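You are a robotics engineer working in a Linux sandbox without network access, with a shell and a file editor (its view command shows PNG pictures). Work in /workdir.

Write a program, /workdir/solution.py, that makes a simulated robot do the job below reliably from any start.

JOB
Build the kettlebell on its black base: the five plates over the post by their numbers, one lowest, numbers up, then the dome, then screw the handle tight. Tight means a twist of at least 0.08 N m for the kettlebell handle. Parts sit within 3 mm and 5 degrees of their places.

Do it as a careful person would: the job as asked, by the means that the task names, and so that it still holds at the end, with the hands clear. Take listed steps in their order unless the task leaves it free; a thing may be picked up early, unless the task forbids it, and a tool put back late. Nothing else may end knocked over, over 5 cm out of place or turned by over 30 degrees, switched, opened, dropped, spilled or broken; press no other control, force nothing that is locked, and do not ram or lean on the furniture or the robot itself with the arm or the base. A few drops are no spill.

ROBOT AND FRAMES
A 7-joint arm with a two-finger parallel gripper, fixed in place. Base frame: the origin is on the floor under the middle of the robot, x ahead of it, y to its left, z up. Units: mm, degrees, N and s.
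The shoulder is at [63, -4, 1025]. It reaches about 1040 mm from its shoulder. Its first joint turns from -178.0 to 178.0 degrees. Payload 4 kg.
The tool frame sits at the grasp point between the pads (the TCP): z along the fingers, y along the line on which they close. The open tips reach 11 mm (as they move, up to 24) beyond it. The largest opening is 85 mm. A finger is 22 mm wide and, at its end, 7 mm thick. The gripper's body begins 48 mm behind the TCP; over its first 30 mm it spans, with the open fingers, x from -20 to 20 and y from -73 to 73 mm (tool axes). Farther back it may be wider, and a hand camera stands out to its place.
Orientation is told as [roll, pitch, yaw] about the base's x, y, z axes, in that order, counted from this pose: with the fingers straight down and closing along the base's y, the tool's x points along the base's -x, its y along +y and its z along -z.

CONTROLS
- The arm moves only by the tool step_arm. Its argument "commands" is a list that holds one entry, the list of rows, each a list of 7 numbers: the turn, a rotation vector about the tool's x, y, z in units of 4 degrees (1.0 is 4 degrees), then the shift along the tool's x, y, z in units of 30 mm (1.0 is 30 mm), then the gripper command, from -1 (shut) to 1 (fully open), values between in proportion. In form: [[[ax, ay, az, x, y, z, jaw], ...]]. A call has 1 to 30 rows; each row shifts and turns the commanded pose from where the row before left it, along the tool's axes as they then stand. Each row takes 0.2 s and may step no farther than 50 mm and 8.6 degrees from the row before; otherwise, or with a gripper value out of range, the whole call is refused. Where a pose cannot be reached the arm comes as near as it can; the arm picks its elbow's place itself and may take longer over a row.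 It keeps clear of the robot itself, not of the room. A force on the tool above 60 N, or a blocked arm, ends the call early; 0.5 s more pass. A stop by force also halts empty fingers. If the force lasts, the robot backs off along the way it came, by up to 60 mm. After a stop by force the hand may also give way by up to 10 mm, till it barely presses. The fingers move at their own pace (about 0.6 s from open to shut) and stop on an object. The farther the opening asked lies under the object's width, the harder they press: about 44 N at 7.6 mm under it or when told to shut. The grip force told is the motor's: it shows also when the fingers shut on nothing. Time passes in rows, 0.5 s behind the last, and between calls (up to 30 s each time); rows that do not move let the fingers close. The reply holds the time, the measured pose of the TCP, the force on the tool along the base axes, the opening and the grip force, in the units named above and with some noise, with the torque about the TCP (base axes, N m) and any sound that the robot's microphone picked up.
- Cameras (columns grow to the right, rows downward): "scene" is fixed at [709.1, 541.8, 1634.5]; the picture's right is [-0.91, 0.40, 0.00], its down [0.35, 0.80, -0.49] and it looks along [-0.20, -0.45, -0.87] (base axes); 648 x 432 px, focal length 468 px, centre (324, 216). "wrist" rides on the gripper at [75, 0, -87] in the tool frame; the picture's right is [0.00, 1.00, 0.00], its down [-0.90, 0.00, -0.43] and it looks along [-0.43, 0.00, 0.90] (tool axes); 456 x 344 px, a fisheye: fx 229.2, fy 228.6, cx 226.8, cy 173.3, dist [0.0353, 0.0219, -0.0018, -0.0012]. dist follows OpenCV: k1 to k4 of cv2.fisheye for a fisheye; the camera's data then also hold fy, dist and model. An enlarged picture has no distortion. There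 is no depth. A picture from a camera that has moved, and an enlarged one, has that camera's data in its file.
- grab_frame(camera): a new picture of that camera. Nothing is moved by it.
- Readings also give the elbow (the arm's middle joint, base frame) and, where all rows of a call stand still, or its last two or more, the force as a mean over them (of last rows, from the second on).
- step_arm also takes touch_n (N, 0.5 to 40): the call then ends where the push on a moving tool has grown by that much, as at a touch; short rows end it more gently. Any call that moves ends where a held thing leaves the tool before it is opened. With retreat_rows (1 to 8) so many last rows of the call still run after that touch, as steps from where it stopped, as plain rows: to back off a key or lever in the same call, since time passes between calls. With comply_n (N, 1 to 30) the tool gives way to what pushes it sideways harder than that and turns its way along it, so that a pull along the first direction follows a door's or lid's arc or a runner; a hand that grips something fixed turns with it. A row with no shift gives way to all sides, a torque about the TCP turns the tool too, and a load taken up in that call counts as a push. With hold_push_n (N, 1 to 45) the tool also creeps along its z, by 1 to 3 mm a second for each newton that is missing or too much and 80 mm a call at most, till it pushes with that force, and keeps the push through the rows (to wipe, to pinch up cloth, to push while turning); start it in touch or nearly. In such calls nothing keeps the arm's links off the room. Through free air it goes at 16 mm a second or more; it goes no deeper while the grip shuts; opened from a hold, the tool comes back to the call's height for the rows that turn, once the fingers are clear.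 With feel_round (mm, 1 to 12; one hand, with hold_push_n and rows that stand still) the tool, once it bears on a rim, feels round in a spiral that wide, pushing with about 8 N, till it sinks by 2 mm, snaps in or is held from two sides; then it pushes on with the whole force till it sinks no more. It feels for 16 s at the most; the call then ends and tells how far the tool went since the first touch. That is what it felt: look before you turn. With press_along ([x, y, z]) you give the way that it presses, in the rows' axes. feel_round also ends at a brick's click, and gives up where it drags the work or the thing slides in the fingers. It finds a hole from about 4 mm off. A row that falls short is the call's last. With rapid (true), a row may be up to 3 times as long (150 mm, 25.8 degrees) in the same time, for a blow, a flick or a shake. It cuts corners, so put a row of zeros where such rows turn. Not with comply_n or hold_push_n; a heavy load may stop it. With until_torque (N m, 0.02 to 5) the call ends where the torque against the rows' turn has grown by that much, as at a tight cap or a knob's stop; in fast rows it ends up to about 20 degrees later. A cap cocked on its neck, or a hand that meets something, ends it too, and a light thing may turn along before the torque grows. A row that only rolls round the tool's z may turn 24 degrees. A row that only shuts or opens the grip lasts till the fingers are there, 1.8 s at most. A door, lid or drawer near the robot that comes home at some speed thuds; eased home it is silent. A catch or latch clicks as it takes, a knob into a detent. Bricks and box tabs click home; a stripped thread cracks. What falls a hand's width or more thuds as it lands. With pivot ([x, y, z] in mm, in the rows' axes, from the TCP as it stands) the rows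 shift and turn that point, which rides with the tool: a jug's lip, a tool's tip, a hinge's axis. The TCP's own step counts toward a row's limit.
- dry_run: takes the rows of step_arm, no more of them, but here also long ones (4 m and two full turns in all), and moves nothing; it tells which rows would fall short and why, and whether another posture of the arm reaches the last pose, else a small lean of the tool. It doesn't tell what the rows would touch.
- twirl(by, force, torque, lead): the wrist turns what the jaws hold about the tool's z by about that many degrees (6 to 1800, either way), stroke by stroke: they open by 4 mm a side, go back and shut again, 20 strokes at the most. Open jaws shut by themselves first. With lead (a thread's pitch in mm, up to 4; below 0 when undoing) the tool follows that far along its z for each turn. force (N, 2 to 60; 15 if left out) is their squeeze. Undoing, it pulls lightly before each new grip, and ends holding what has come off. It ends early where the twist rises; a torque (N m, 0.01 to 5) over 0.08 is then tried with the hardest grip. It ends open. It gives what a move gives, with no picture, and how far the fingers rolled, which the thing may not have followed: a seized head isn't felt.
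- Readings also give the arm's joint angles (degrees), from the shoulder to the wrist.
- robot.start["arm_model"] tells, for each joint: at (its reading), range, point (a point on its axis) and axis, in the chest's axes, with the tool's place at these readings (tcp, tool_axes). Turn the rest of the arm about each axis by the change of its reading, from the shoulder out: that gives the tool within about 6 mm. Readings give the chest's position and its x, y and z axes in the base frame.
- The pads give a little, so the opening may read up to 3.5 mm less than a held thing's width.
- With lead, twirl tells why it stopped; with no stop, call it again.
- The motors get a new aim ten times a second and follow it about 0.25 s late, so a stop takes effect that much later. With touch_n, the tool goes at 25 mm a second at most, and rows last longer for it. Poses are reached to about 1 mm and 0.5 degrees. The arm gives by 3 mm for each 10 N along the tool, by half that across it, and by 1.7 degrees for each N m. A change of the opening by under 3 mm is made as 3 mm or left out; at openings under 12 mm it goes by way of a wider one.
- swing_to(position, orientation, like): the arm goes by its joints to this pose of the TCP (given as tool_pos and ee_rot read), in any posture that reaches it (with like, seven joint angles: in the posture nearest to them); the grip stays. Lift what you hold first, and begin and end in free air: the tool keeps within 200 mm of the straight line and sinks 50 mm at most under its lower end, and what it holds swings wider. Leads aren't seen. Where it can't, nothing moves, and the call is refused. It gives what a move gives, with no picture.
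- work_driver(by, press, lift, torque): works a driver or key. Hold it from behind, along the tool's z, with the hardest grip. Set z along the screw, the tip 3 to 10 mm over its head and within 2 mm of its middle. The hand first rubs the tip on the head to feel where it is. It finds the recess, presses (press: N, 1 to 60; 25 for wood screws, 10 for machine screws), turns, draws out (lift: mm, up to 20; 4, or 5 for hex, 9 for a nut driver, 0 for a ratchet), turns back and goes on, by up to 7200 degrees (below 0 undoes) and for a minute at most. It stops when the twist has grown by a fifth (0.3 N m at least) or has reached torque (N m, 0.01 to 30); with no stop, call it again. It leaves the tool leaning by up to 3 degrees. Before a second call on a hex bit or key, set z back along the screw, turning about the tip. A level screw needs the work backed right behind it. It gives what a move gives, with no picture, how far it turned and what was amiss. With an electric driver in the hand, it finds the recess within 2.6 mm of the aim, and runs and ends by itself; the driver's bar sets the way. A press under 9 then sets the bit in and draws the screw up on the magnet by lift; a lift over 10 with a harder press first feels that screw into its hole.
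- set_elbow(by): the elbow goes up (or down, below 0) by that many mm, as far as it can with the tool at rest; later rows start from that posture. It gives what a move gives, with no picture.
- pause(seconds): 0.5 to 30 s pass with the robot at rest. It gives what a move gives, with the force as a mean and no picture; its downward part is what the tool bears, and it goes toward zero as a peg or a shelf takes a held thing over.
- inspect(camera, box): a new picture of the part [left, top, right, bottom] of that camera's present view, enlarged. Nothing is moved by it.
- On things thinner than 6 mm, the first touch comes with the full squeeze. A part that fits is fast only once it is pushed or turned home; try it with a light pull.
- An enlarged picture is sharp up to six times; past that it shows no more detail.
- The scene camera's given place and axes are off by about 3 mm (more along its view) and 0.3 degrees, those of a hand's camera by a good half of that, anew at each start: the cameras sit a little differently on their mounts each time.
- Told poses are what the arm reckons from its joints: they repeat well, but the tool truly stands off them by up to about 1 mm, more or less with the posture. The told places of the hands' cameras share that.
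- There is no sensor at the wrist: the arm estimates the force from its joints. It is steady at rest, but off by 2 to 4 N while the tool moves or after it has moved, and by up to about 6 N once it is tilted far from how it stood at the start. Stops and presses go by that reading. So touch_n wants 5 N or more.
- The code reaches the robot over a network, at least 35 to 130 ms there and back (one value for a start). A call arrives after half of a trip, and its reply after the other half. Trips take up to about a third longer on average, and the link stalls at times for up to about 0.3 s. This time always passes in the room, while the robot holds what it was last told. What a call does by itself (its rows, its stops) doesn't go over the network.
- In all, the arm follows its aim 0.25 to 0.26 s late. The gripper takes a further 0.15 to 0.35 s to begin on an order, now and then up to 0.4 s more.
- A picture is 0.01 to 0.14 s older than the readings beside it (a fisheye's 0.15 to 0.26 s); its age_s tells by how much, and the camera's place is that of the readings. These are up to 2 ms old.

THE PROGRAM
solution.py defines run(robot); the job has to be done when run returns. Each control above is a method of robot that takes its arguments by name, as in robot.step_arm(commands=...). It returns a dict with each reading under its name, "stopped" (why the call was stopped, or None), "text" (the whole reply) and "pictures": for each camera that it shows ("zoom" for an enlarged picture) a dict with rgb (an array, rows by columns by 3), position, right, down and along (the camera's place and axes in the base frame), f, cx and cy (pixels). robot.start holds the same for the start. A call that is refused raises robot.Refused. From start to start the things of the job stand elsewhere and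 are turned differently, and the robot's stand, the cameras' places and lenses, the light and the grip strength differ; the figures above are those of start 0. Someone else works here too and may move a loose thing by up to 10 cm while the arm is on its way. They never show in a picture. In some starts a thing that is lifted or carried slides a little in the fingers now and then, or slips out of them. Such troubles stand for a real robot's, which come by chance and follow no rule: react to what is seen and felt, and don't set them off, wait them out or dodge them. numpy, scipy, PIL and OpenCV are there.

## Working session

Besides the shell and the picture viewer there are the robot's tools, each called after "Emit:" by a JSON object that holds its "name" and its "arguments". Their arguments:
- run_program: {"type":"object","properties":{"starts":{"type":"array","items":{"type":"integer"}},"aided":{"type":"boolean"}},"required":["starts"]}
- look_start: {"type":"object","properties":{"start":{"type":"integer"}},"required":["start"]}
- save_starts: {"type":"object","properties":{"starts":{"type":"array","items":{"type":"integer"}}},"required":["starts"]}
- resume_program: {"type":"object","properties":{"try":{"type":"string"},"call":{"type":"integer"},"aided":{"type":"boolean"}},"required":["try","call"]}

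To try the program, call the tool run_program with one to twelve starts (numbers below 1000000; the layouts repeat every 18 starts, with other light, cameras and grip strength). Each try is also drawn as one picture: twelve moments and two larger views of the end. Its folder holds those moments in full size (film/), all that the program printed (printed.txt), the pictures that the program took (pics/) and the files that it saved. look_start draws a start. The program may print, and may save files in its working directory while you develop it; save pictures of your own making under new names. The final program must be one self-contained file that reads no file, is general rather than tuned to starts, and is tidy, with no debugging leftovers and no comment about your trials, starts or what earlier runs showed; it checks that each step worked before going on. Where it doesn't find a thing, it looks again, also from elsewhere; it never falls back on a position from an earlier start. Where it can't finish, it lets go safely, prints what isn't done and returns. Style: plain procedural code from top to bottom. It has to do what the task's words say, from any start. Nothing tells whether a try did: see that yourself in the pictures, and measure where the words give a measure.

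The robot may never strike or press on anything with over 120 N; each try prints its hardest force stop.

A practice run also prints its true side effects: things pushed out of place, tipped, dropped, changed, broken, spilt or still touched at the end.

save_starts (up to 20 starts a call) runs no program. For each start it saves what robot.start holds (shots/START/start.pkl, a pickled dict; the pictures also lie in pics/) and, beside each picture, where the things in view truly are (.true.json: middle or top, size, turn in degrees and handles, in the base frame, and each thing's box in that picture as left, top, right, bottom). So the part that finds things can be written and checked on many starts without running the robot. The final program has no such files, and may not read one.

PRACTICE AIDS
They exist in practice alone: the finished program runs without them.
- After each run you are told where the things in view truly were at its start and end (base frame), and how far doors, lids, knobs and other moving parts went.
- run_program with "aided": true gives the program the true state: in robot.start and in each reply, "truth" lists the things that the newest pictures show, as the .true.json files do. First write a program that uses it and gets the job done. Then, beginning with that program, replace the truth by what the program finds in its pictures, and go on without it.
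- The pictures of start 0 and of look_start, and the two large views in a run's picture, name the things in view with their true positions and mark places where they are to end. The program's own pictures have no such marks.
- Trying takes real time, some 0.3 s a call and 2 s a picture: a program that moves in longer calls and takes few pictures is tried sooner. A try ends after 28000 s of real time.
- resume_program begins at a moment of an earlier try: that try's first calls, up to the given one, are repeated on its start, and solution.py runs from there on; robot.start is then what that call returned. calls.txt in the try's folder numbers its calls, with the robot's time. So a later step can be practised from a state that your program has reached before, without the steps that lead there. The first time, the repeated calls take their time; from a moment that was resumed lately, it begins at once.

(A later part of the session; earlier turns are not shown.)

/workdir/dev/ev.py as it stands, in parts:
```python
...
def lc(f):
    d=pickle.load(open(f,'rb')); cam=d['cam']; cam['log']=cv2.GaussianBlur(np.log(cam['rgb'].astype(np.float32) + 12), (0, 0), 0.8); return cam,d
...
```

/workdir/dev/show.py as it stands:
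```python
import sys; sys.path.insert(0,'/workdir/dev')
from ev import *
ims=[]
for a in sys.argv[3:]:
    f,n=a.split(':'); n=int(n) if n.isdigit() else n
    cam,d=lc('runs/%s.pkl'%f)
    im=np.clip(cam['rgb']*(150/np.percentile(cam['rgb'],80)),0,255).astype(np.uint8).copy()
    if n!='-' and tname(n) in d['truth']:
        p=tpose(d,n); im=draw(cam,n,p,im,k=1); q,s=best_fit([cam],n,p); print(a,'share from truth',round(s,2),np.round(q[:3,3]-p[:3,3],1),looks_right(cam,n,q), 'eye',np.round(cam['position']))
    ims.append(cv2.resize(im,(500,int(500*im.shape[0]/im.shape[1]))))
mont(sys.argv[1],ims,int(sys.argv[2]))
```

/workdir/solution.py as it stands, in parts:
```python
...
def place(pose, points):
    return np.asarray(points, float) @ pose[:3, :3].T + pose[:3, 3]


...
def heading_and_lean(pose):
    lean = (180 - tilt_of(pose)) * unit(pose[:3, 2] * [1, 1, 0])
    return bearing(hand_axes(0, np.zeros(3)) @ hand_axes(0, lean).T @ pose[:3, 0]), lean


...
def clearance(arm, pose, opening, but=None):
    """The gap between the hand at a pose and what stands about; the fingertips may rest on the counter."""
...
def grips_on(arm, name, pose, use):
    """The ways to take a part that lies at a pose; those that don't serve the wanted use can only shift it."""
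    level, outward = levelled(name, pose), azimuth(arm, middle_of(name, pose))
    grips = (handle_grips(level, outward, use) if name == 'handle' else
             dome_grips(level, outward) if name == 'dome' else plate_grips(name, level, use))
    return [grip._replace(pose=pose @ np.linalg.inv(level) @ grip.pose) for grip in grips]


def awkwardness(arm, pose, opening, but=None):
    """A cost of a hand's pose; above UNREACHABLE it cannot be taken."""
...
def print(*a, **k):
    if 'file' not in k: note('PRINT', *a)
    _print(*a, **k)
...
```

Emit:
{"name": "run_program", "arguments": {"starts": [72,73,75,77,79,89], "aided": true}}

```text
start 72: the program ran to its end; ended at 235 s after 111 calls; force stops 0; side effects: none; picture: runs/017_start72/film.png
truly, at the start (base frame, mm): kettlebell base middle [674.0, 41.0, 816.0], turned 17.0 degrees; red weight plate middle [540.0, -15.0, 765.0], turned -79.0 degrees; orange weight plate middle [535.0, 317.0, 765.0], turned -15.0 degrees; yellow weight plate middle [550.0, -184.0, 765.0], turned -102.0 degrees; green weight plate middle [681.0, 318.0, 765.0], turned 94.0 degrees; blue weight plate middle [625.0, 182.0, 765.0], turned 1.0 degrees; kettlebell dome middle [687.0, -85.0, 773.0], turned -179.0 degrees; kettlebell handle middle [759.0, -201.0, 776.0], turned 159.0 degrees
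truly, at the end (base frame, mm): kettlebell base middle [711.0, 108.0, 816.0], turned 11.0 degrees; red weight plate middle [511.0, -58.0, 812.0], turned -180.0 degrees; orange weight plate middle [535.0, 317.0, 765.0], turned -15.0 degrees; yellow weight plate middle [550.0, -184.0, 765.0], turned -102.0 degrees; green weight plate middle [681.0, 318.0, 765.0], turned 94.0 degrees; blue weight plate middle [625.0, 182.0, 765.0], turned 1.0 degrees; kettlebell dome middle [687.0, -85.0, 773.0], turned -179.0 degrees; kettlebell handle middle [759.0, -201.0, 776.0], turned 159.0 degrees; sponge middle [840.0, -310.0, 776.0]
truly, parts that move: top left drawer unit drawer slides from 0 (shut) to 455 (open) mm: 0 at the start, 0 to 0 on the way, 0 at the end; second left drawer unit drawer slides from 0 (shut) to 455 (open) mm: 0 at the start, 0 to 0 on the way, 0 at the end; dial turns from 0 (shut) to 355 (open) degrees: 0 at the start, 0 to 0 on the way, 0 at the end; third left drawer unit drawer slides from 0 (shut) to 455 (open) mm: 0 at the start, 0 to 0 on the way, 0 at the end
stack plate 1: dropped
stack plate 1: 1 is no longer where it was
stack plate 1: 1 is no longer where it was
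stack plate 1: 1 is no longer where it was
stack plate 1: 1 is no longer where it was
stack plate 1: 1 is no longer where it was
Not done: stack plate 1, stack plate 2, stack plate 3, stack plate 4, stack plate 5, put on the dome, start the handle on its thread, screw the handle tight, move the hand clear

start 73: the program ran to its end; ended at 562 s after 310 calls; force stops 0; side effects: none; picture: runs/017_start73/film.png
truly, at the start (base frame, mm): kettlebell base middle [638.0, 78.0, 816.0], turned 77.0 degrees; red weight plate middle [452.0, -105.0, 765.0], turned -121.0 degrees; orange weight plate middle [396.0, 262.0, 765.0], turned -102.0 degrees; yellow weight plate middle [458.0, -270.0, 765.0], turned -104.0 degrees; green weight plate middle [602.0, 242.0, 765.0], turned 66.0 degrees; blue weight plate middle [439.0, 91.0, 765.0], turned -59.0 degrees; kettlebell dome middle [605.0, -140.0, 773.0], turned -73.0 degrees; kettlebell handle middle [615.0, -227.0, 776.0], turned -170.0 degrees
truly, at the end (base frame, mm): kettlebell base middle [639.0, 78.0, 816.0], turned 77.0 degrees; red weight plate middle [639.0, 77.0, 787.0], turned -81.0 degrees; orange weight plate middle [639.0, 78.0, 797.0], turned -82.0 degrees; yellow weight plate middle [639.0, 78.0, 807.0], turned -82.0 degrees; green weight plate middle [639.0, 78.0, 817.0], turned 98.0 degrees; blue weight plate middle [572.0, 75.0, 806.0], turned -79.0 degrees; kettlebell dome middle [605.0, -140.0, 773.0], turned -73.0 degrees; kettlebell handle middle [615.0, -227.0, 776.0], turned -170.0 degrees
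truly, parts that move: top left drawer unit drawer slides from 0 (shut) to 455 (open) mm: 0 at the start, 0 to 0 on the way, 0 at the end; second left drawer unit drawer slides from 0 (shut) to 455 (open) mm: 0 at the start, 0 to 0 on the way, 0 at the end; dial turns from 0 (shut) to 355 (open) degrees: 0 at the start, 0 to 0 on the way, 0 at the end; third left drawer unit drawer slides from 0 (shut) to 455 (open) mm: 0 at the start, 0 to 0 on the way, 0 at the end
stack plate 1: dropped
stack plate 1: the part slipped out of the fingers
stack plate 2: dropped
stack plate 2: the part slipped out of the fingers
stack plate 2: the part slipped out of the fingers
stack plate 3: the part slipped out of the fingers
stack plate 4: dropped
stack plate 5: dropped
stack plate 5: 5 is no longer where it was
stack plate 5: 5 is no longer where it was
stack plate 5: 5 is no longer where it was
stack plate 5: the arm fell short of a pose
stack plate 5: the arm fell short of a pose
Not done: stack plate 5, put on the dome, start the handle on its thread, screw the handle tight, move the hand clear

start 75: the program ran to its end; ended at 663 s after 434 calls; force stops 0; side effects: none; picture: runs/017_start75/film.png
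truly, at the start (base frame, mm): kettlebell base middle [668.0, 101.0, 816.0], turned -64.0 degrees; red weight plate middle [518.0, -20.0, 765.0], turned 98.0 degrees; orange weight plate middle [498.0, 305.0, 765.0], turned -142.0 degrees; yellow weight plate middle [498.0, -235.0, 765.0], turned -75.0 degrees; green weight plate middle [664.0, 260.0, 765.0], turned -118.0 degrees; blue weight plate middle [460.0, 117.0, 765.0], turned 81.0 degrees; kettlebell dome middle [695.0, -50.0, 773.0], turned -74.0 degrees; kettlebell handle middle [659.0, -238.0, 776.0], turned 160.0 degrees; top left drawer unit drawer middle [639.0, 100.0, 648.0], slid to 0.0 (shut 0.0, open 455.0)
truly, at the end (base frame, mm): kettlebell base middle [668.0, 101.0, 816.0], turned -64.0 degrees; red weight plate middle [669.0, 101.0, 787.0], turned 101.0 degrees; orange weight plate middle [669.0, 100.0, 797.0], turned -82.0 degrees; yellow weight plate middle [668.0, 101.0, 807.0], turned -82.0 degrees; green weight plate middle [669.0, 101.0, 817.0], turned -81.0 degrees; blue weight plate middle [669.0, 101.0, 827.0], turned 99.0 degrees; kettlebell dome middle [672.0, 79.0, 870.0], turned -58.0 degrees; kettlebell handle middle [659.0, -238.0, 776.0], turned 160.0 degrees; tea towel middle [871.0, 113.0, 763.0], its own corners [[757.0, -54.0, 761.0], [761.0, -53.0, 763.0], [760.0, -46.0, 764.0], [760.0, -41.0, 766.0]], 26% lying open; top left drawer unit drawer middle [639.0, 100.0, 648.0], slid to 0.0 (shut 0.0, open 455.0); kitchen timer middle [892.0, 133.0, 1177.0], turned -90.0 degrees; dial middle [892.0, 133.0, 1208.0], turned to 0.0 degrees (shut 0.0, open 355.0); tea tin middle [902.0, -28.0, 1216.0], turned -80.0 degrees; second left drawer unit drawer middle [639.0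, 100.0, 519.0], slid to 0.0 (shut 0.0, open 455.0); sponge middle [790.0, -310.0, 776.0]; glass storage jar middle [933.0, 262.0, 1242.0], turned 3.0 degrees
truly, parts that move: top left drawer unit drawer slides from 0 (shut) to 455 (open) mm: 0 at the start, 0 to 0 on the way, 0 at the end; second left drawer unit drawer slides from 0 (shut) to 455 (open) mm: 0 at the start, 0 to 0 on the way, 0 at the end; dial turns from 0 (shut) to 355 (open) degrees: 0 at the start, 0 to 0 on the way, 0 at the end; third left drawer unit drawer slides from 0 (shut) to 455 (open) mm: 0 at the start, 0 to 0 on the way, 0 at the end; left counter cupboard door turns from 0 (shut) to 108 (open) degrees: 0 at the start, 0 to 0 on the way, 0 at the end
stack plate 1: dropped
stack plate 2: the part slipped out of the fingers
stack plate 2: dropped
stack plate 3: 3 is not under the fingers
stack plate 3: dropped
stack plate 4: dropped
stack plate 5: dropped
put on the dome: dropped
put on the dome: dome is no longer where it was
put on the dome: dome is no longer where it was
put on the dome: dome is no longer where it was
put on the dome: dome is no longer where it was
put on the dome: dome is no longer where it was
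Not done: put on the dome, start the handle on its thread, screw the handle tight, move the hand clear

start 77: the program ran to its end; ended at 764 s after 406 calls; force stops 0; side effects: none; picture: runs/017_start77/film.png
truly, at the start (base frame, mm): kettlebell base middle [637.0, 139.0, 816.0], turned -91.0 degrees; red weight plate middle [481.0, 63.0, 765.0], turned 0.0 degrees; orange weight plate middle [536.0, 381.0, 765.0], turned -103.0 degrees; yellow weight plate middle [518.0, -148.0, 765.0], turned -105.0 degrees; green weight plate middle [688.0, 266.0, 765.0], turned 10.0 degrees; blue weight plate middle [502.0, 227.0, 765.0], turned 54.0 degrees; kettlebell dome middle [610.0, -2.0, 773.0], turned -90.0 degrees; kettlebell handle middle [674.0, -146.0, 776.0], turned 93.0 degrees
truly, at the end (base frame, mm): kettlebell base middle [584.0, 87.0, 816.0], turned -102.0 degrees; red weight plate middle [584.0, 87.0, 787.0], turned -81.0 degrees; orange weight plate middle [584.0, 87.0, 797.0], turned -81.0 degrees; yellow weight plate middle [584.0, 87.0, 807.0], turned -82.0 degrees; green weight plate middle [523.0, -186.0, 814.0], turned 168.0 degrees; kettlebell dome middle [610.0, -2.0, 773.0], turned -90.0 degrees; kettlebell handle middle [674.0, -146.0, 776.0], turned 93.0 degrees; sponge middle [790.0, -210.0, 776.0]; used paper cup middle [720.0, -380.0, 799.0], turned -70.0 degrees; used paper cup middle [850.0, -400.0, 799.0], turned -120.0 degrees; smoked glass middle [750.0, -530.0, 821.0], turned 50.0 degrees
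truly, parts that move: top left drawer unit drawer slides from 0 (shut) to 455 (open) mm: 0 at the start, 0 to 0 on the way, 0 at the end; second left drawer unit drawer slides from 0 (shut) to 455 (open) mm: 0 at the start, 0 to 0 on the way, 0 at the end; dial turns from 0 (shut) to 355 (open) degrees: 0 at the start, 0 to 0 on the way, 0 at the end; third left drawer unit drawer slides from 0 (shut) to 455 (open) mm: 0 at the start, 0 to 0 on the way, 0 at the end; left counter cupboard door turns from 0 (shut) to 108 (open) degrees: 0 at the start, 0 to 0 on the way, 0 at the end
stack plate 1: dropped
stack plate 1: 1 cannot be taken the right way
stack plate 2: dropped
stack plate 2: the post is not under the hole
stack plate 3: dropped
stack plate 4: dropped
stack plate 4: 4 is no longer where it was
stack plate 4: 4 is no longer where it was
stack plate 4: 4 is no longer where it was
stack plate 4: 4 is no longer where it was
stack plate 4: 4 is no longer where it was
Not done: stack plate 4, stack plate 5, put on the dome, start the handle on its thread, screw the handle tight, move the hand clear

start 79: the program ran to its end; ended at 610 s after 412 calls; force stops 0; side effects: kb blue was dropped, not set down; kb yellow was dropped, not set down; kb red was dropped, not set down; picture: runs/017_start79/film.png
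truly, at the start (base frame, mm): kettlebell base middle [712.0, 103.0, 816.0], turned 96.0 degrees; red weight plate middle [527.0, -17.0, 765.0], turned 138.0 degrees; orange weight plate middle [545.0, 311.0, 765.0], turned -101.0 degrees; yellow weight plate middle [525.0, -203.0, 765.0], turned -147.0 degrees; green weight plate middle [725.0, 255.0, 765.0], turned 110.0 degrees; blue weight plate middle [543.0, 158.0, 765.0], turned 55.0 degrees; kettlebell dome middle [680.0, -64.0, 773.0], turned -97.0 degrees; kettlebell handle middle [689.0, -176.0, 776.0], turned -12.0 degrees; used paper cup middle [770.0, -480.0, 799.0], turned -70.0 degrees; sponge middle [840.0, -310.0, 776.0]
truly, at the end (base frame, mm): kettlebell base middle [712.0, 103.0, 816.0], turned 96.0 degrees; red weight plate middle [712.0, 102.0, 787.0], turned 98.0 degrees; orange weight plate middle [713.0, 102.0, 797.0], turned -82.0 degrees; yellow weight plate middle [713.0, 102.0, 807.0], turned -85.0 degrees; green weight plate middle [713.0, 103.0, 817.0], turned 97.0 degrees; blue weight plate middle [712.0, 102.0, 827.0], turned 100.0 degrees; kettlebell dome middle [715.0, 81.0, 870.0], turned -57.0 degrees; kettlebell handle middle [689.0, -176.0, 776.0], turned -12.0 degrees; tea towel middle [921.0, 113.0, 763.0], its own corners [[807.0, -54.0, 761.0], [811.0, -53.0, 763.0], [810.0, -46.0, 764.0], [810.0, -41.0, 766.0]], 26% lying open; top left drawer unit drawer middle [689.0, 100.0, 648.0], slid to 0.0 (shut 0.0, open 455.0); second left drawer unit drawer middle [689.0, 100.0, 519.0], slid to 0.0 (shut 0.0, open 455.0); sponge middle [840.0, -310.0, 776.0]
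truly, parts that move: top left drawer unit drawer slides from 0 (shut) to 455 (open) mm: 0 at the start, 0 to 0 on the way, 0 at the end; second left drawer unit drawer slides from 0 (shut) to 455 (open) mm: 0 at the start, 0 to 0 on the way, 0 at the end; third left drawer unit drawer slides from 0 (shut) to 455 (open) mm: 0 at the start, 0 to 0 on the way, 0 at the end
stack plate 1: dropped
stack plate 2: dropped
stack plate 3: dropped
stack plate 3: the part slipped out of the fingers
stack plate 4: dropped
stack plate 5: dropped
stack plate 5: the part slipped out of the fingers
put on the dome: dropped
put on the dome: cannot find ['dome']
put on the dome: cannot find ['dome']
put on the dome: cannot find ['dome']
put on the dome: cannot find ['dome']
put on the dome: dome is no longer where it was
Not done: put on the dome, start the handle on its thread, screw the handle tight, move the hand clear

start 89: the program ran to its end; ended at 524 s after 327 calls; force stops 0; side effects: none; picture: runs/017_start89/film.png
truly, at the start (base frame, mm): kettlebell base middle [714.0, 180.0, 816.0], turned -84.0 degrees; red weight plate middle [544.0, 78.0, 765.0], turned -123.0 degrees; orange weight plate middle [565.0, 409.0, 765.0], turned 72.0 degrees; yellow weight plate middle [529.0, -140.0, 765.0], turned -93.0 degrees; green weight plate middle [729.0, 348.0, 765.0], turned -99.0 degrees; blue weight plate middle [552.0, 252.0, 765.0], turned -77.0 degrees; kettlebell dome middle [718.0, 46.0, 773.0], turned -113.0 degrees; kettlebell handle middle [689.0, -129.0, 776.0], turned 117.0 degrees
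truly, at the end (base frame, mm): kettlebell base middle [714.0, 180.0, 816.0], turned -84.0 degrees; red weight plate middle [715.0, 179.0, 787.0], turned -74.0 degrees; orange weight plate middle [714.0, 179.0, 797.0], turned 106.0 degrees; yellow weight plate middle [714.0, 179.0, 807.0], turned -74.0 degrees; green weight plate middle [714.0, 179.0, 817.0], turned -74.0 degrees; blue weight plate middle [714.0, 180.0, 827.0], turned -73.0 degrees; kettlebell dome middle [734.0, -2.0, 773.0], turned 104.0 degrees; kettlebell handle middle [689.0, -129.0, 776.0], turned 117.0 degrees; sponge middle [840.0, -210.0, 776.0]; tea towel middle [921.0, 213.0, 763.0], its own corners [[807.0, 46.0, 761.0], [811.0, 47.0, 763.0], [810.0, 54.0, 764.0], [810.0, 59.0, 766.0]], 26% lying open; tea tin middle [952.0, 72.0, 1216.0], turned -80.0 degrees; used paper cup middle [770.0, -380.0, 799.0], turned -70.0 degrees; lid middle [952.0, 72.0, 1267.0], turned -80.0 degrees
truly, parts that move: top left drawer unit drawer slides from 0 (shut) to 455 (open) mm: 0 at the start, 0 to 0 on the way, 0 at the end; second left drawer unit drawer slides from 0 (shut) to 455 (open) mm: 0 at the start, 0 to 0 on the way, 0 at the end; third left drawer unit drawer slides from 0 (shut) to 455 (open) mm: 0 at the start, 0 to 0 on the way, 0 at the end; left counter cupboard door turns from 0 (shut) to 108 (open) degrees: 0 at the start, 0 to 0 on the way, 0 at the end
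stack plate 1: dropped
stack plate 2: dropped
stack plate 3: dropped
stack plate 4: dropped
stack plate 5: dropped
put on the dome: dropped
put on the dome: the grip on dome failed
put on the dome: the grip on dome failed
put on the dome: the grip on dome failed
put on the dome: the grip on dome failed
put on the dome: the grip on dome failed
Not done: put on the dome, start the handle on its thread, screw the handle tight, move the hand clear
```

```bash
cd /workdir; for s in 72 73 75 77 79 89; do echo "== $s"; grep -E "DROP|choice" runs/017_start$s/notes.txt | awk '/DROP/{printf "\n%s :", $0} /choice/{printf " %s/%s/%s/%s", $4,$5,$6,$8}'; echo; done | cut -c1-260
```

```text
== 72
 1/9/stack/8.0
 54.7 #11 DROP 1 d 20 ([-109.0, -29.0, 5.0], 'tilt', 180, 'yaw', -82.0) : 1/13/tip/7.7
== 73
 1/10/stack/8.0
 51.2 #9 DROP 1 d 52 ([-62.0, -31.0, 20.0], 'tilt', 18, 'yaw', -83.0) : 1/0/stack/19.3 1/9/stack/17.6 2/9/stack/8.0
154.8 #25 DROP 2 d 73 ([-64.0, 46.0, 25.0], 'tilt', 23, 'yaw', -81.0) : 2/0/stack/19.0 2/0/stack/19.2 2/0/stack/18.1 3/9/stack/7.9 3/9/stack/19.9 4/9/stack/8.0
371.0 #57 DROP 4 d 36 ([-32.0, 122.0, 5.0], 'tilt', 0, 'yaw', 133.0) : 4/10/stack/7.5 5/11/stack/8.3
432.1 #65 DROP 5 d 55 ([-66.0, -4.0, 46.0], 'tilt', 61, 'yaw', -79.0) : 5/2/stack/-13.1 5/2/stack/-13.9
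== 75
 1/9/stack/8.1
 54.8 #9 DROP 1 d 46 ([-73.0, -38.0, 18.0], 'tilt', 15, 'yaw', 89.0) : 1/9/stack/15.9 2/0/stack/8.1 2/9/stack/7.0
179.5 #23 DROP 2 d 35 ([-81.0, 81.0, 5.0], 'tilt', 0, 'yaw', -87.0) : 2/0/stack/6.9 3/9/stack/8.0 3/9/stack/8.0
270.7 #37 DROP 3 d 76 ([-44.0, -91.0, 27.0], 'tilt', 24, 'yaw', -78.0) : 3/9/stack/19.6 4/9/stack/7.7
344.8 #48 DROP 4 d 47 ([-21.0, 105.0, 5.0], 'tilt', 0, 'yaw', -86.0) : 4/9/stack/2.6 5/9/stack/8.2
408.8 #56 DROP 5 d 84 ([-118.0, -7.0, 5.0], 'tilt', 0, 'yaw', 84.0) : 5/9/stack/8.1 dome/28/stack/19.7
478.2 #66 DROP dome d 9 ([4.0, -23.0, 110.0], 'tilt', 60, 'yaw', -58.0) :
== 77
 1/0/stack/8.0
 56.7 #11 DROP 1 d 22 ([-108.0, -12.0, 5.0], 'tilt', 180, 'yaw', -92.0) : 1/9/shift/8.2 1/13/tip/5.7 1/13/tip/5.5 1/13/tip/5.8 1/9/stack/6.6 2/9/stack/8.4
308.8 #33 DROP 2 d 22 ([-6.0, 16.0, 82.0], 'tilt', 67, 'yaw', -83.0) : 2/2/stack/8.1 2/9/stack/7.6 3/9/stack/8.1
447.2 #52 DROP 3 d 73 ([-36.0, -88.0, 28.0], 'tilt', 26, 'yaw', -80.0) : 3/9/stack/21.7 4/0/stack/8.2
530.9 #62 DROP 4 d 6 ([6.0, 2.0, 110.0], 'tilt', 59, 'yaw', -99.0) : 4/14/shift/8.6 4/13/tip/7.4
== 79
 1/9/stack/8.0
 50.8 #9 DROP 1 d 84 ([-71.0, -43.0, 18.0], 'tilt', 14, 'yaw', 100.0) : 1/9/stack/16.6 2/9/stack/8.2
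121.8 #19 DROP 2 d 59 ([-66.0, 55.0, 24.0], 'tilt', 21, 'yaw', -85.0) : 2/0/stack/17.5 3/9/stack/8.1
196.9 #29 DROP 3 d 79 ([-51.0, -78.0, 29.0], 'tilt', 25, 'yaw', -76.0) : 3/9/stack/21.9 4/9/stack/8.0
285.0 #44 DROP 4 d 49 ([-20.0, 84.0, 35.0], 'tilt', 35, 'yaw', 100.0) : 4/0/stack/13.6 5/9/stack/8.3
360.8 #54 DROP 5 d 32 ([-98.0, 4.0, 31.0], 'tilt', 33, 'yaw', 97.0) : 5/2/stack/31.9 5/9/stack/8.6 dome/28/stack/12.1
464.6 #70 DROP dome d 4 ([3.0, -19.0, 110.0], 'tilt', 60, 'yaw', -57.0) :
== 89
 1/9/stack/8.1
 54.0 #9 DROP 1 d 47 ([-76.0, -23.0, 18.0], 'tilt', 15, 'yaw', -74.0) : 1/0/stack/19.6 2/9/stack/7.9
122.2 #19 DROP 2 d 7 ([-86.0, 1.0, 23.0], 'tilt', 20, 'yaw', 135.0) : 2/0/stack/17.7 3/9/stack/8.1
190.8 #29 DROP 3 d 42 ([-61.0, -88.0, 26.0], 'tilt', 23, 'yaw', -65.0) : 3/9/stack/21.9 4/9/stack/8.0
277.1 #39 DROP 4 d 53 ([18.0, 84.0, 35.0], 'tilt', 35, 'yaw', -75.0) : 4/0/stack/14.8 5/9/stack/8.1
343.3 #49 DROP 5 d 67 ([-63.0, 24.0, 45.0], 'tilt', 61, 'yaw', -97.0) : 5/3/shift/10.8 5/0/stack/7.6 dome/28/stack/19.5
442.8 #61 DROP dome d 48 ([20.0, -182.0, 13.0], 'tilt', 180, 'yaw', 104.0) : dome/28/stack/43.6 dome/24/stack/42.8 dome/32/stack/42.8 dome/20/stack/42.8 dome/36/stack/43.4
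```

```bash
cd /workdir; awk '$1>54 && $1<135' runs/017_start72/notes.txt | cut -c1-130;  awk '$1>75 && $1<112' runs/017_start72/moves.txt | sed -E 's/ T \[[^]]*\]//' | cut -c1-250; ls runs/017_start72 runs/017_start72/pics | head -40 | tr '\n' ' '
```

```text
 54.7 #11 DROP 1 d 20 ([-109.0, -29.0, 5.0], 'tilt', 180, 'yaw', -82.0)
 54.7 #11 PRINT stack plate 1: dropped
 62.7 #13 search 1 0.8 [601.  79. 765.]
 66.3 #14 look 1 25 0.93 (array([601.2,  79.7, 765.5]), 2)
 66.3 #14 choice 1 13 tip 7 7.7
 70.3 #15 free 1 0.95 [600.9  80.  764.8] 1.2
 70.3 #15 close 1 0.95 [601.   79.9 765.3]
 75.5 #15 touch 1 -0.8
 76.9 #15 grip 1 33.9 34.0 [ 0.3 -0.5 -0.1]
 96.4 #15 set down 1 2.2
111.1 #17 search 1 0.0 None
111.1 #19 lead 1 [509. -61. 807.] True 0.79 (array([511.8, -65.2, 796.6]), 62)
127.7 #20 look 1 25 0.53 (array([485.2, -66.5, 803.6]), 68)
127.7 #21 look 1 120 0.0 None
127.7 #21 PRINT stack plate 1: 1 is no longer where it was
134.6 #23 search 1 0.0 None
134.6 #25 lead 1 [509. -61. 807.] True 0.79 (array([513.6, -63. , 806.6]), 62)
75.5 step_arm 2 {} [591.1, 78.2, 781.7] [0.3, 54.7, -170.4] F [0.0, 1.3, 1.2] w 42.9 0.3 [21.7, 55.8, 19.1, 136.8, 8.5, -66.8, -16.9] None  []
76.9 step_arm 2 {} [591.0, 77.8, 782.5] [0.4, 54.8, -170.4] F [1.4, 0.7, 1.4] w 33.9 25.0 [21.8, 55.8, 19.1, 136.8, 8.3, -66.9, -16.9] None  []
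79.4 step_arm 9 {} [590.2, 77.3, 912.6] [0.3, 54.7, -170.4] F [-3.4, 1.0, -3.4] w 33.9 24.0 [22.8, 29.2, 20.5, 136.8, 14.4, -40.8, -16.3] None ('SLID', [0.7, 0.1, -0.4], 180) []
85.3 step_arm 26 {} [542.3, -25.8, 913.6] [-0.2, 54.8, 84.3] F [-0.3, 0.8, -3.5] w 33.9 24.7 [58.9, 73.0, 79.6, 83.8, -16.2, 71.8, -87.2] None ('SLID', [-0.3, -1.0, -0.4], 180) []
89.1 step_arm 16 {} [539.8, -62.1, 915.1] [0.2, -49.8, 84.6] F [-1.7, 0.4, -4.7] w 33.9 25.2 [-11.6, 50.9, 39.1, 84.4, -62.2, 100.2, -29.9] None ('SLID', [-0.5, -0.0, -0.5], 76) []
91.1 step_arm 7 {} [538.9, -62.1, 829.8] [-0.2, -49.9, 85.0] F [-1.1, -0.1, -3.5] w 33.9 25.4 [-12.6, 59.2, 37.1, 86.4, -65.7, 94.7, -22.4] None ('SLID', [0.4, -0.0, -0.2], 75) []
92.1 step_arm 2 {} [539.7, -63.2, 830.0] [0.2, -50.1, 84.1] F [-0.8, -0.6, -4.3] w 33.9 24.8 [-12.9, 59.3, 37.0, 86.2, -65.9, 94.9, -22.9] None ('SLID', [0.4, 0.1, -0.5], 75) []
93.2 step_arm 2 {} [539.7, -62.1, 831.1] [-0.4, -50.2, 85.1] F [-0.4, -0.3, -4.4] w 33.9 24.9 [-12.9, 59.2, 36.9, 86.1, -65.8, 94.9, -22.4] None ('SLID', [-0.4, 1.0, -0.6], 75) []
94.2 step_arm 2 {} [539.5, -62.9, 829.5] [0.3, -49.8, 84.6] F [0.1, 0.7, -5.3] w 33.9 24.4 [-12.7, 59.3, 37.1, 86.0, -65.6, 94.8, -22.8] None ('SLID', [-0.2, 0.8, -0.9], 75) []
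96.4 step_arm 14 {'touch_n': 6} [539.5, -62.7, 816.5] [0.2, -49.8, 84.6] F [-0.4, 1.8, -3.1] w 33.9 25.0 [-13.0, 60.5, 36.4, 86.0, -66.0, 93.8, -22.0] stopped in row 8: the force on the tool changed by as much as was asked; the commanded pose now lie
97.4 step_arm 2 {} [539.5, -62.8, 816.5] [0.3, -49.8, 84.6] F [-0.5, 1.9, -3.5] w 33.9 25.1 [-13.0, 60.5, 36.4, 86.0, -66.0, 93.8, -22.0] None ('SLID', [-0.2, 0.7, -0.9], 75) []
98.8 step_arm 2 {} [539.4, -62.8, 817.7] [0.2, -49.8, 84.7] F [-1.5, 0.7, -0.6] w 43.5 0.1 [-13.0, 60.4, 36.4, 85.9, -66.0, 93.9, -22.0] None  []
102.1 step_arm 13 {} [533.4, -127.5, 871.6] [0.2, -49.8, 84.6] F [-1.7, 2.1, -0.7] w 43.5 0.0 [-19.7, 58.0, 37.6, 77.3, -61.2, 101.9, -25.9] None  []
103.7 step_arm 5 {} [533.0, -127.8, 975.4] [0.2, -49.8, 84.6] F [-0.8, 0.9, -0.2] w 43.5 0.0 [-23.9, 47.6, 29.7, 72.6, -54.3, 105.6, -37.7] None  []
105.3 step_arm 5 {} [475.0, -113.9, 1034.6] [0.2, -49.8, 84.6] F [0.2, 1.1, 0.8] w 43.5 0.0 [-23.7, 37.2, 31.1, 81.0, -49.2, 107.9, -36.5] None  []
109.0 swing_to 0 {'position': [387.4733021946547, 50.0, 1129.289423062745], 'orientation': [1.2722218725854067e-14, 32.99999999999902, 180.0], 'like': [8.67589733752767, 0, 0, 100, 0, 50, 0]} [386.8, 50.1, 1129.6] [0.3, 33.1, -179.7] F [-2.2, 0.3, -0
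110.1 step_arm 2 {} [387.0, 49.9, 1129.3] [0.3, 33.0, -179.8] F [-2.1, 0.3, -0.2] w 43.5 0.1 [9.3, -20.4, -4.8, 115.8, 7.8, 52.7, -17.1] None  []
111.1 step_arm 2 {} [388.0, 50.8, 1129.3] [-0.3, 32.7, 179.9] F [-2.3, -0.1, -0.2] w 43.5 0.0 [9.5, -20.1, -4.2, 115.5, 7.3, 52.8, -16.7] None  []
runs/017_start72: c001.pkl c002.pkl c003.pkl c004.pkl c005.pkl c006.pkl c007.pkl c008.pkl c009.pkl c010.pkl c011.pkl c012.pkl c013.pkl c014.pkl c015.pkl c016.pkl c017.pkl c018.pkl c019.pkl c020.pkl c021.pkl c022.pkl c023.pkl c024.pkl c025.pkl c026.pkl c027.pkl c028.pkl c029.pkl c030.pkl c031.pkl c032.pkl c033.pkl c034.pkl c035.pkl c036.pkl c037.pkl c038.pkl c039.pkl 
```

```bash
cd /workdir; awk '$1>432' runs/017_start73/notes.txt | cut -c1-130 | head -30; echo;  awk '$1>478' runs/017_start75/notes.txt | cut -c1-130 | head -14; echo; awk '$1>308 && $1<420' runs/017_start77/notes.txt | cut -c1-130; python dev/show.py /tmp/a.png 3 017_start72/c022:- 017_start73/c070:- 017_start75/c070:- 017_start79/c073:- 017_start77/c037:- 017_start77/c066:-
```

```text
432.1 #65 DROP 5 d 55 ([-66.0, -4.0, 46.0], 'tilt', 61, 'yaw', -79.0)
432.1 #65 PRINT stack plate 5: dropped
439.6 #67 search 5 0.33 [588.  75. 765.]
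439.6 #69 lead 5 [680. -36. 806.] True 0.69 (array([679.4,  -3.2, 810.6]), 61)
456.6 #70 look 5 25 0.0 None
456.6 #71 look 5 120 0.5 (array([758.3, -68.2, 825.7]), 62)
456.6 #71 PRINT stack plate 5: 5 is no longer where it was
464.1 #73 search 5 0.36 [588.  76. 765.]
464.1 #75 lead 5 [680. -40. 806.] True 0.7 (array([681.7, -34.1, 806.5]), 60)
480.6 #76 look 5 25 0.0 None
480.6 #77 look 5 120 0.49 (array([572.2,  77.8, 803.3]), 62)
480.6 #77 PRINT stack plate 5: 5 is no longer where it was
493.0 #79 search 5 0.35 [581.  82. 765.]
493.0 #81 lead 5 [680. -40. 806.] True 0.69 (array([681.1, -31.6, 806.9]), 60)
510.0 #82 look 5 25 0.0 None
510.0 #83 look 5 120 0.5 (array([574.6,  44.5, 802.6]), 62)
510.0 #83 PRINT stack plate 5: 5 is no longer where it was
516.6 #85 search 5 0.41 [588.  80. 765.]
516.6 #87 lead 5 [680. -40. 806.] True 0.62 (array([682.1, -33.9, 805. ]), 60)
516.6 #88 lead 5 [568.  72. 806.] True 0.91 (array([571.8,  74.1, 805.3]), 61)
535.9 #89 look 5 25 0.86 (array([571.6,  76. , 804.8]), 61)
535.9 #89 choice 5 2 stack 1059 -13.1
538.6 #89 PRINT stack plate 5: the arm fell short of a pose
549.9 #90 look 5 25 0.75 (array([571.7,  75.9, 803. ]), 61)
549.9 #90 choice 5 2 stack 1070 -13.9
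552.6 #90 PRINT stack plate 5: the arm fell short of a pose
561.9 #90 FAILED stack plate 5
561.9 #90 PRINT Not done: stack plate 5, put on the dome, start the handle on its thread, screw the handle tight, move the hand cl

478.2 #66 DROP dome d 9 ([4.0, -23.0, 110.0], 'tilt', 60, 'yaw', -58.0)
478.2 #66 PRINT put on the dome: dropped
486.3 #68 search dome 0.3 [715. 107. 765.]
486.3 #70 lead dome [741. 217. 796.] True 0.44 (array([745.7, 217.9, 792.9]), 52)
486.3 #71 lead dome [641.  97. 837.] True 0.41 (array([665.5, 112.8, 805.7]), 43)
486.3 #72 lead dome [681. 109. 775.] True 0.44 (array([633.7,  93.5, 848.4]), 5)
494.6 #74 search dome 0.34 [728. 147. 765.]
494.6 #76 lead dome [685. 141. 786.] True 0.46 (array([683.5, 127.6, 787.4]), 30)
494.6 #77 lead dome [657.  93. 837.] True 0.46 (array([687. , 131.4, 783.4]), 33)
494.6 #78 lead dome [721. 145. 765.] True 0.5 (array([746.5, 144.8, 793.5]), 47)
505.8 #80 search dome 0.29 [703.  85. 765.]
505.8 #82 lead dome [733. 229. 796.] True 0.43 (array([781.3, 230.2, 825.4]), 4)
505.8 #83 lead dome [605.  97. 802.] True 0.35 (array([632.8,  87.1, 807.8]), 61)
505.8 #84 lead dome [709.  57. 802.] True 0.8 (array([688.9,  67.7, 824.8]), 60)

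308.8 #33 DROP 2 d 22 ([-6.0, 16.0, 82.0], 'tilt', 67, 'yaw', -83.0)
308.8 #33 PRINT stack plate 2: dropped
318.3 #35 search 2 0.0 None
318.3 #37 lead 2 [592. 108. 810.] True 0.79 (array([582.7, 104. , 836.6]), 66)
335.5 #38 look 2 25 0.8 (array([579.7, 102.6, 841.5]), 66)
335.5 #38 choice 2 2 stack 133 8.1
340.5 #39 free 2 0.86 [579.7 102.7 842.5] 66.7
340.5 #39 close 2 0.86 [579.7 102.7 842.5]
345.7 #39 touch 2 1.1
347.1 #39 grip 2 34.0 34.0 [-0.2  0.6  0.4]
353.1 #40 held 2 0.97 [-0.2  0.   0.3] [-0.1 -0.  -0. ]
353.1 #40 tip 0.45
355.5 #41 held 2 0.97 [0.  0.1 0.2] [ 0.2 -0.1 -0.1]
355.5 #41 tip 0.43
359.6 #43 search 1 0.71 [587.  87. 787.]
365.2 #44 held 2 0.98 [-0.2 -0.1 -0.6] [0.1 0.5 0.1]
365.2 #44 tip 0.51
366.4 #45 held 2 0.97 [0.1 0.5 0.4] [-0.1  0.   0.2]
366.4 #45 tip 0.49
366.4 #45 PRINT stack plate 2: the post is not under the hole
379.0 #45 set down 2 -0.1
394.8 #46 look 2 25 0.93 (array([539.7, 384.8, 765.7]), 2)
394.8 #46 choice 2 9 stack 58 7.6
396.8 #47 free 2 0.98 [539.1 384.4 764.9] 0.7
396.8 #47 close 2 0.96 [539.2 384.5 765. ]
404.9 #47 touch 2 -0.8
406.9 #47 grip 2 34.0 34.0 [ 0.7 -0.8  0.4]
413.3 #48 held 2 0.98 [0.2 0.2 0.3] [-0.  -1.2  0. ]
413.3 #48 tip 0.86
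413.3 #48 aim [585.1  86.4 873. ] [ 2.2  0.8 13.9] 1.3
414.6 #49 held 2 0.98 [-0.  -0.1 -0.1] [-0.2  0.6  0.3]
414.6 #49 tip 0.88
414.6 #49 aim [584.8  86.7 873. ] [ 0.7 -0.1 14.1] 0.6
```

View /tmp/a.png

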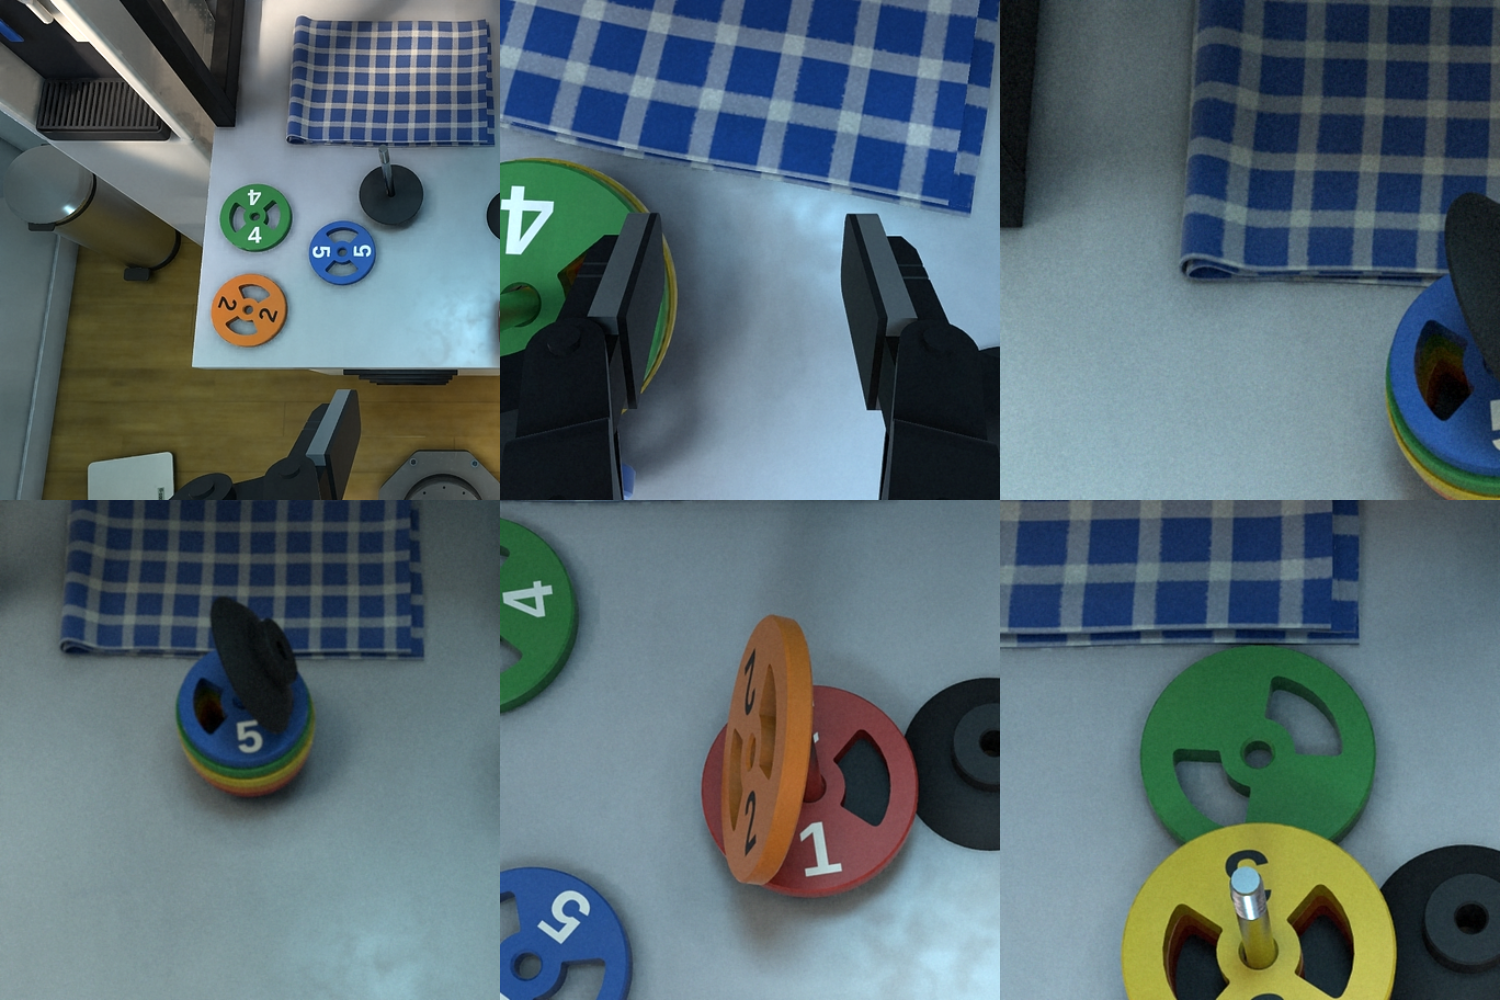

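```bash
cd /workdir; awk '$1>535 && $1<545' runs/017_start73/moves.txt | sed -E 's/ T \[[^]]*\]//' | cut -c1-420; cat > /tmp/g2.py <<'E'
import sys; sys.path.insert(0,'/workdir/dev'); sys.path.insert(0,'/workdir')
from ev import tpose,lc,tname
import solution as S, numpy as np
from types import SimpleNamespace
cam,d=lc('runs/017_start73/c090.pkl')
arm=SimpleNamespace(shoulder=np.array([60,0,1025.]),known=d['known'],blocked=[],stacked=d['stacked'])
p=d['known'][5]; print(np.round(p,2))
for i,g in enumerate(S.grips_on(arm,5,p,'stack')):
    h,l=S.heading_and_lean(g.pose); print(i,g.use,round(h),np.round(l),round(S.awkwardness(arm,g.pose,g.opening,5)),round(S.clearance(arm,g.pose,g.opening,5),1),round(np.linalg.norm(S.place(g.pose,S.WRIST)-arm.shoulder)))
E
python /tmp/g2.py; python dev/show.py /tmp/a.png 4 017_start77/c040:- 017_start77/c044:- 017_start77/c048:- 017_start89/c065:- >/dev/null; awk '$1>442' runs/017_start89/notes.txt | head -9;  awk '$1>56 && $1<250' runs/017_start77/notes.txt | grep -E "search|choice|set down|look"
```

```text
535.9 step_arm 9 {} [559.0, 72.0, 918.6] [0.0, 31.8, -165.2] F [0.3, -2.2, 1.5] w 43.5 0.0 [-5.9, 20.2, -13.6, 120.0, -1.3, 8.8, 10.5] None  []
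538.6 step_arm 10 {} [542.6, 69.4, 913.1] [4.4, 56.7, -162.8] F [0.1, 1.5, 2.8] w 43.5 0.1 [-32.3, 40.1, -50.6, 145.0, -18.4, -54.4, 40.1] None  ['out of reach, approached as far as the arm can: row 5 (row 5: joint 4 at its end (1 is at the shoulder); short by 5.0 mm and 7.0 degrees)']
540.0 step_arm 2 {} [542.5, 69.4, 913.2] [4.5, 56.7, -162.7] F [0.2, 1.3, 2.6] w 55.7 0.1 [-32.3, 40.1, -50.5, 145.0, -18.3, -54.4, 40.0] None  []
542.4 step_arm 6 {} [483.6, 61.0, 1031.6] [4.6, 56.6, -162.7] F [0.7, 0.4, 1.2] w 55.7 0.0 [-80.5, 24.4, -102.8, 143.2, -50.5, -29.2, 64.4] None  []
[[ 1.8000e-01  4.6000e-01 -8.7000e-01  5.7595e+02]
 [-9.8000e-01  1.5000e-01 -1.2000e-01  7.6660e+01]
 [ 7.0000e-02  8.7000e-01  4.8000e-01  8.0237e+02]
 [ 0.0000e+00  0.0000e+00  0.0000e+00  1.0000e+00]]
0 stack 15 [91. 17.  0.] 1272 -21.8 298
1 stack 15 [89. 17.  0.] 1166 -17.5 289
2 stack 15 [88. 16. -0.] 1059 -13.1 281
3 shift 13 [60.  9. -0.] 5055 12.9 239
4 shift 17 [113.  25.   0.] 3936 -143.4 419
5 shift 13 [60.  9. -0.] 5060 12.0 243
6 shift 13 [60.  9. -0.] 5051 18.6 242
7 shift 15 [91. 17.  0.] 1212 -18.5 301
8 shift 15 [91. 17.  0.] 1332 -25.0 301
9 stack -168 [29.  1. -0.] 5177 17.6 357
10 stack -168 [31.  2. -0.] 5177 17.6 346
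11 stack -168 [33.  2. -0.] 5177 17.6 336
12 shift -167 [60.  9. -0.] 5296 4.5 239
13 shift -169 [ 7. -3. -0.] 5178 12.5 486
14 shift -167 [60.  9. -0.] 5226 7.8 243
15 shift -167 [60.  9. -0.] 5365 1.3 242
16 shift -168 [29.  1. -0.] 5172 16.9 360
17 shift -168 [29.  1. -0.] 5178 22.9 360
442.8 #61 DROP dome d 48 ([20.0, -182.0, 13.0], 'tilt', 180, 'yaw', 104.0)
442.8 #61 PRINT put on the dome: dropped
449.8 #63 search dome 0.66 [753.  -4. 765.]
449.8 #65 lead dome [739.  -1. 775.] True 0.88 (array([733.9,  -0.9, 788.1]), 1)
454.9 #66 look dome 25 0.96 (array([734.1,  -1. , 789. ]), 4)
454.9 #66 choice dome 28 stack 0 43.6
457.5 #67 free dome 0.92 [734.   -1.2 788.4] 4.6
457.5 #67 close dome 0.92 [734.   -1.2 788.4]
460.4 #67 touch dome 0.1
 64.3 #13 search 1 0.85 [479.  74. 766.]
 69.2 #14 look 1 25 0.84 (array([478.3,  74.8, 765.3]), 0)
 69.2 #14 choice 1 9 shift 13 8.2
 92.9 #15 set down 1 -0.5
108.7 #16 look 1 25 0.91 (array([485.7,  36. , 765. ]), 5)
108.7 #16 choice 1 13 tip 93 5.7
145.7 #17 set down 1 1.0
160.2 #19 search 1 0.88 [468.  63. 766.]
164.7 #20 look 1 25 0.91 (array([466.9,  62.4, 764.9]), 5)
164.7 #20 choice 1 13 tip 129 5.5
187.5 #21 set down 1 1.6
202.4 #23 search 1 0.87 [482.  75. 766.]
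207.0 #24 look 1 25 0.91 (array([481.6,  74.8, 765.2]), 5)
207.0 #24 choice 1 13 tip 94 5.8
237.5 #25 set down 1 1.1
```

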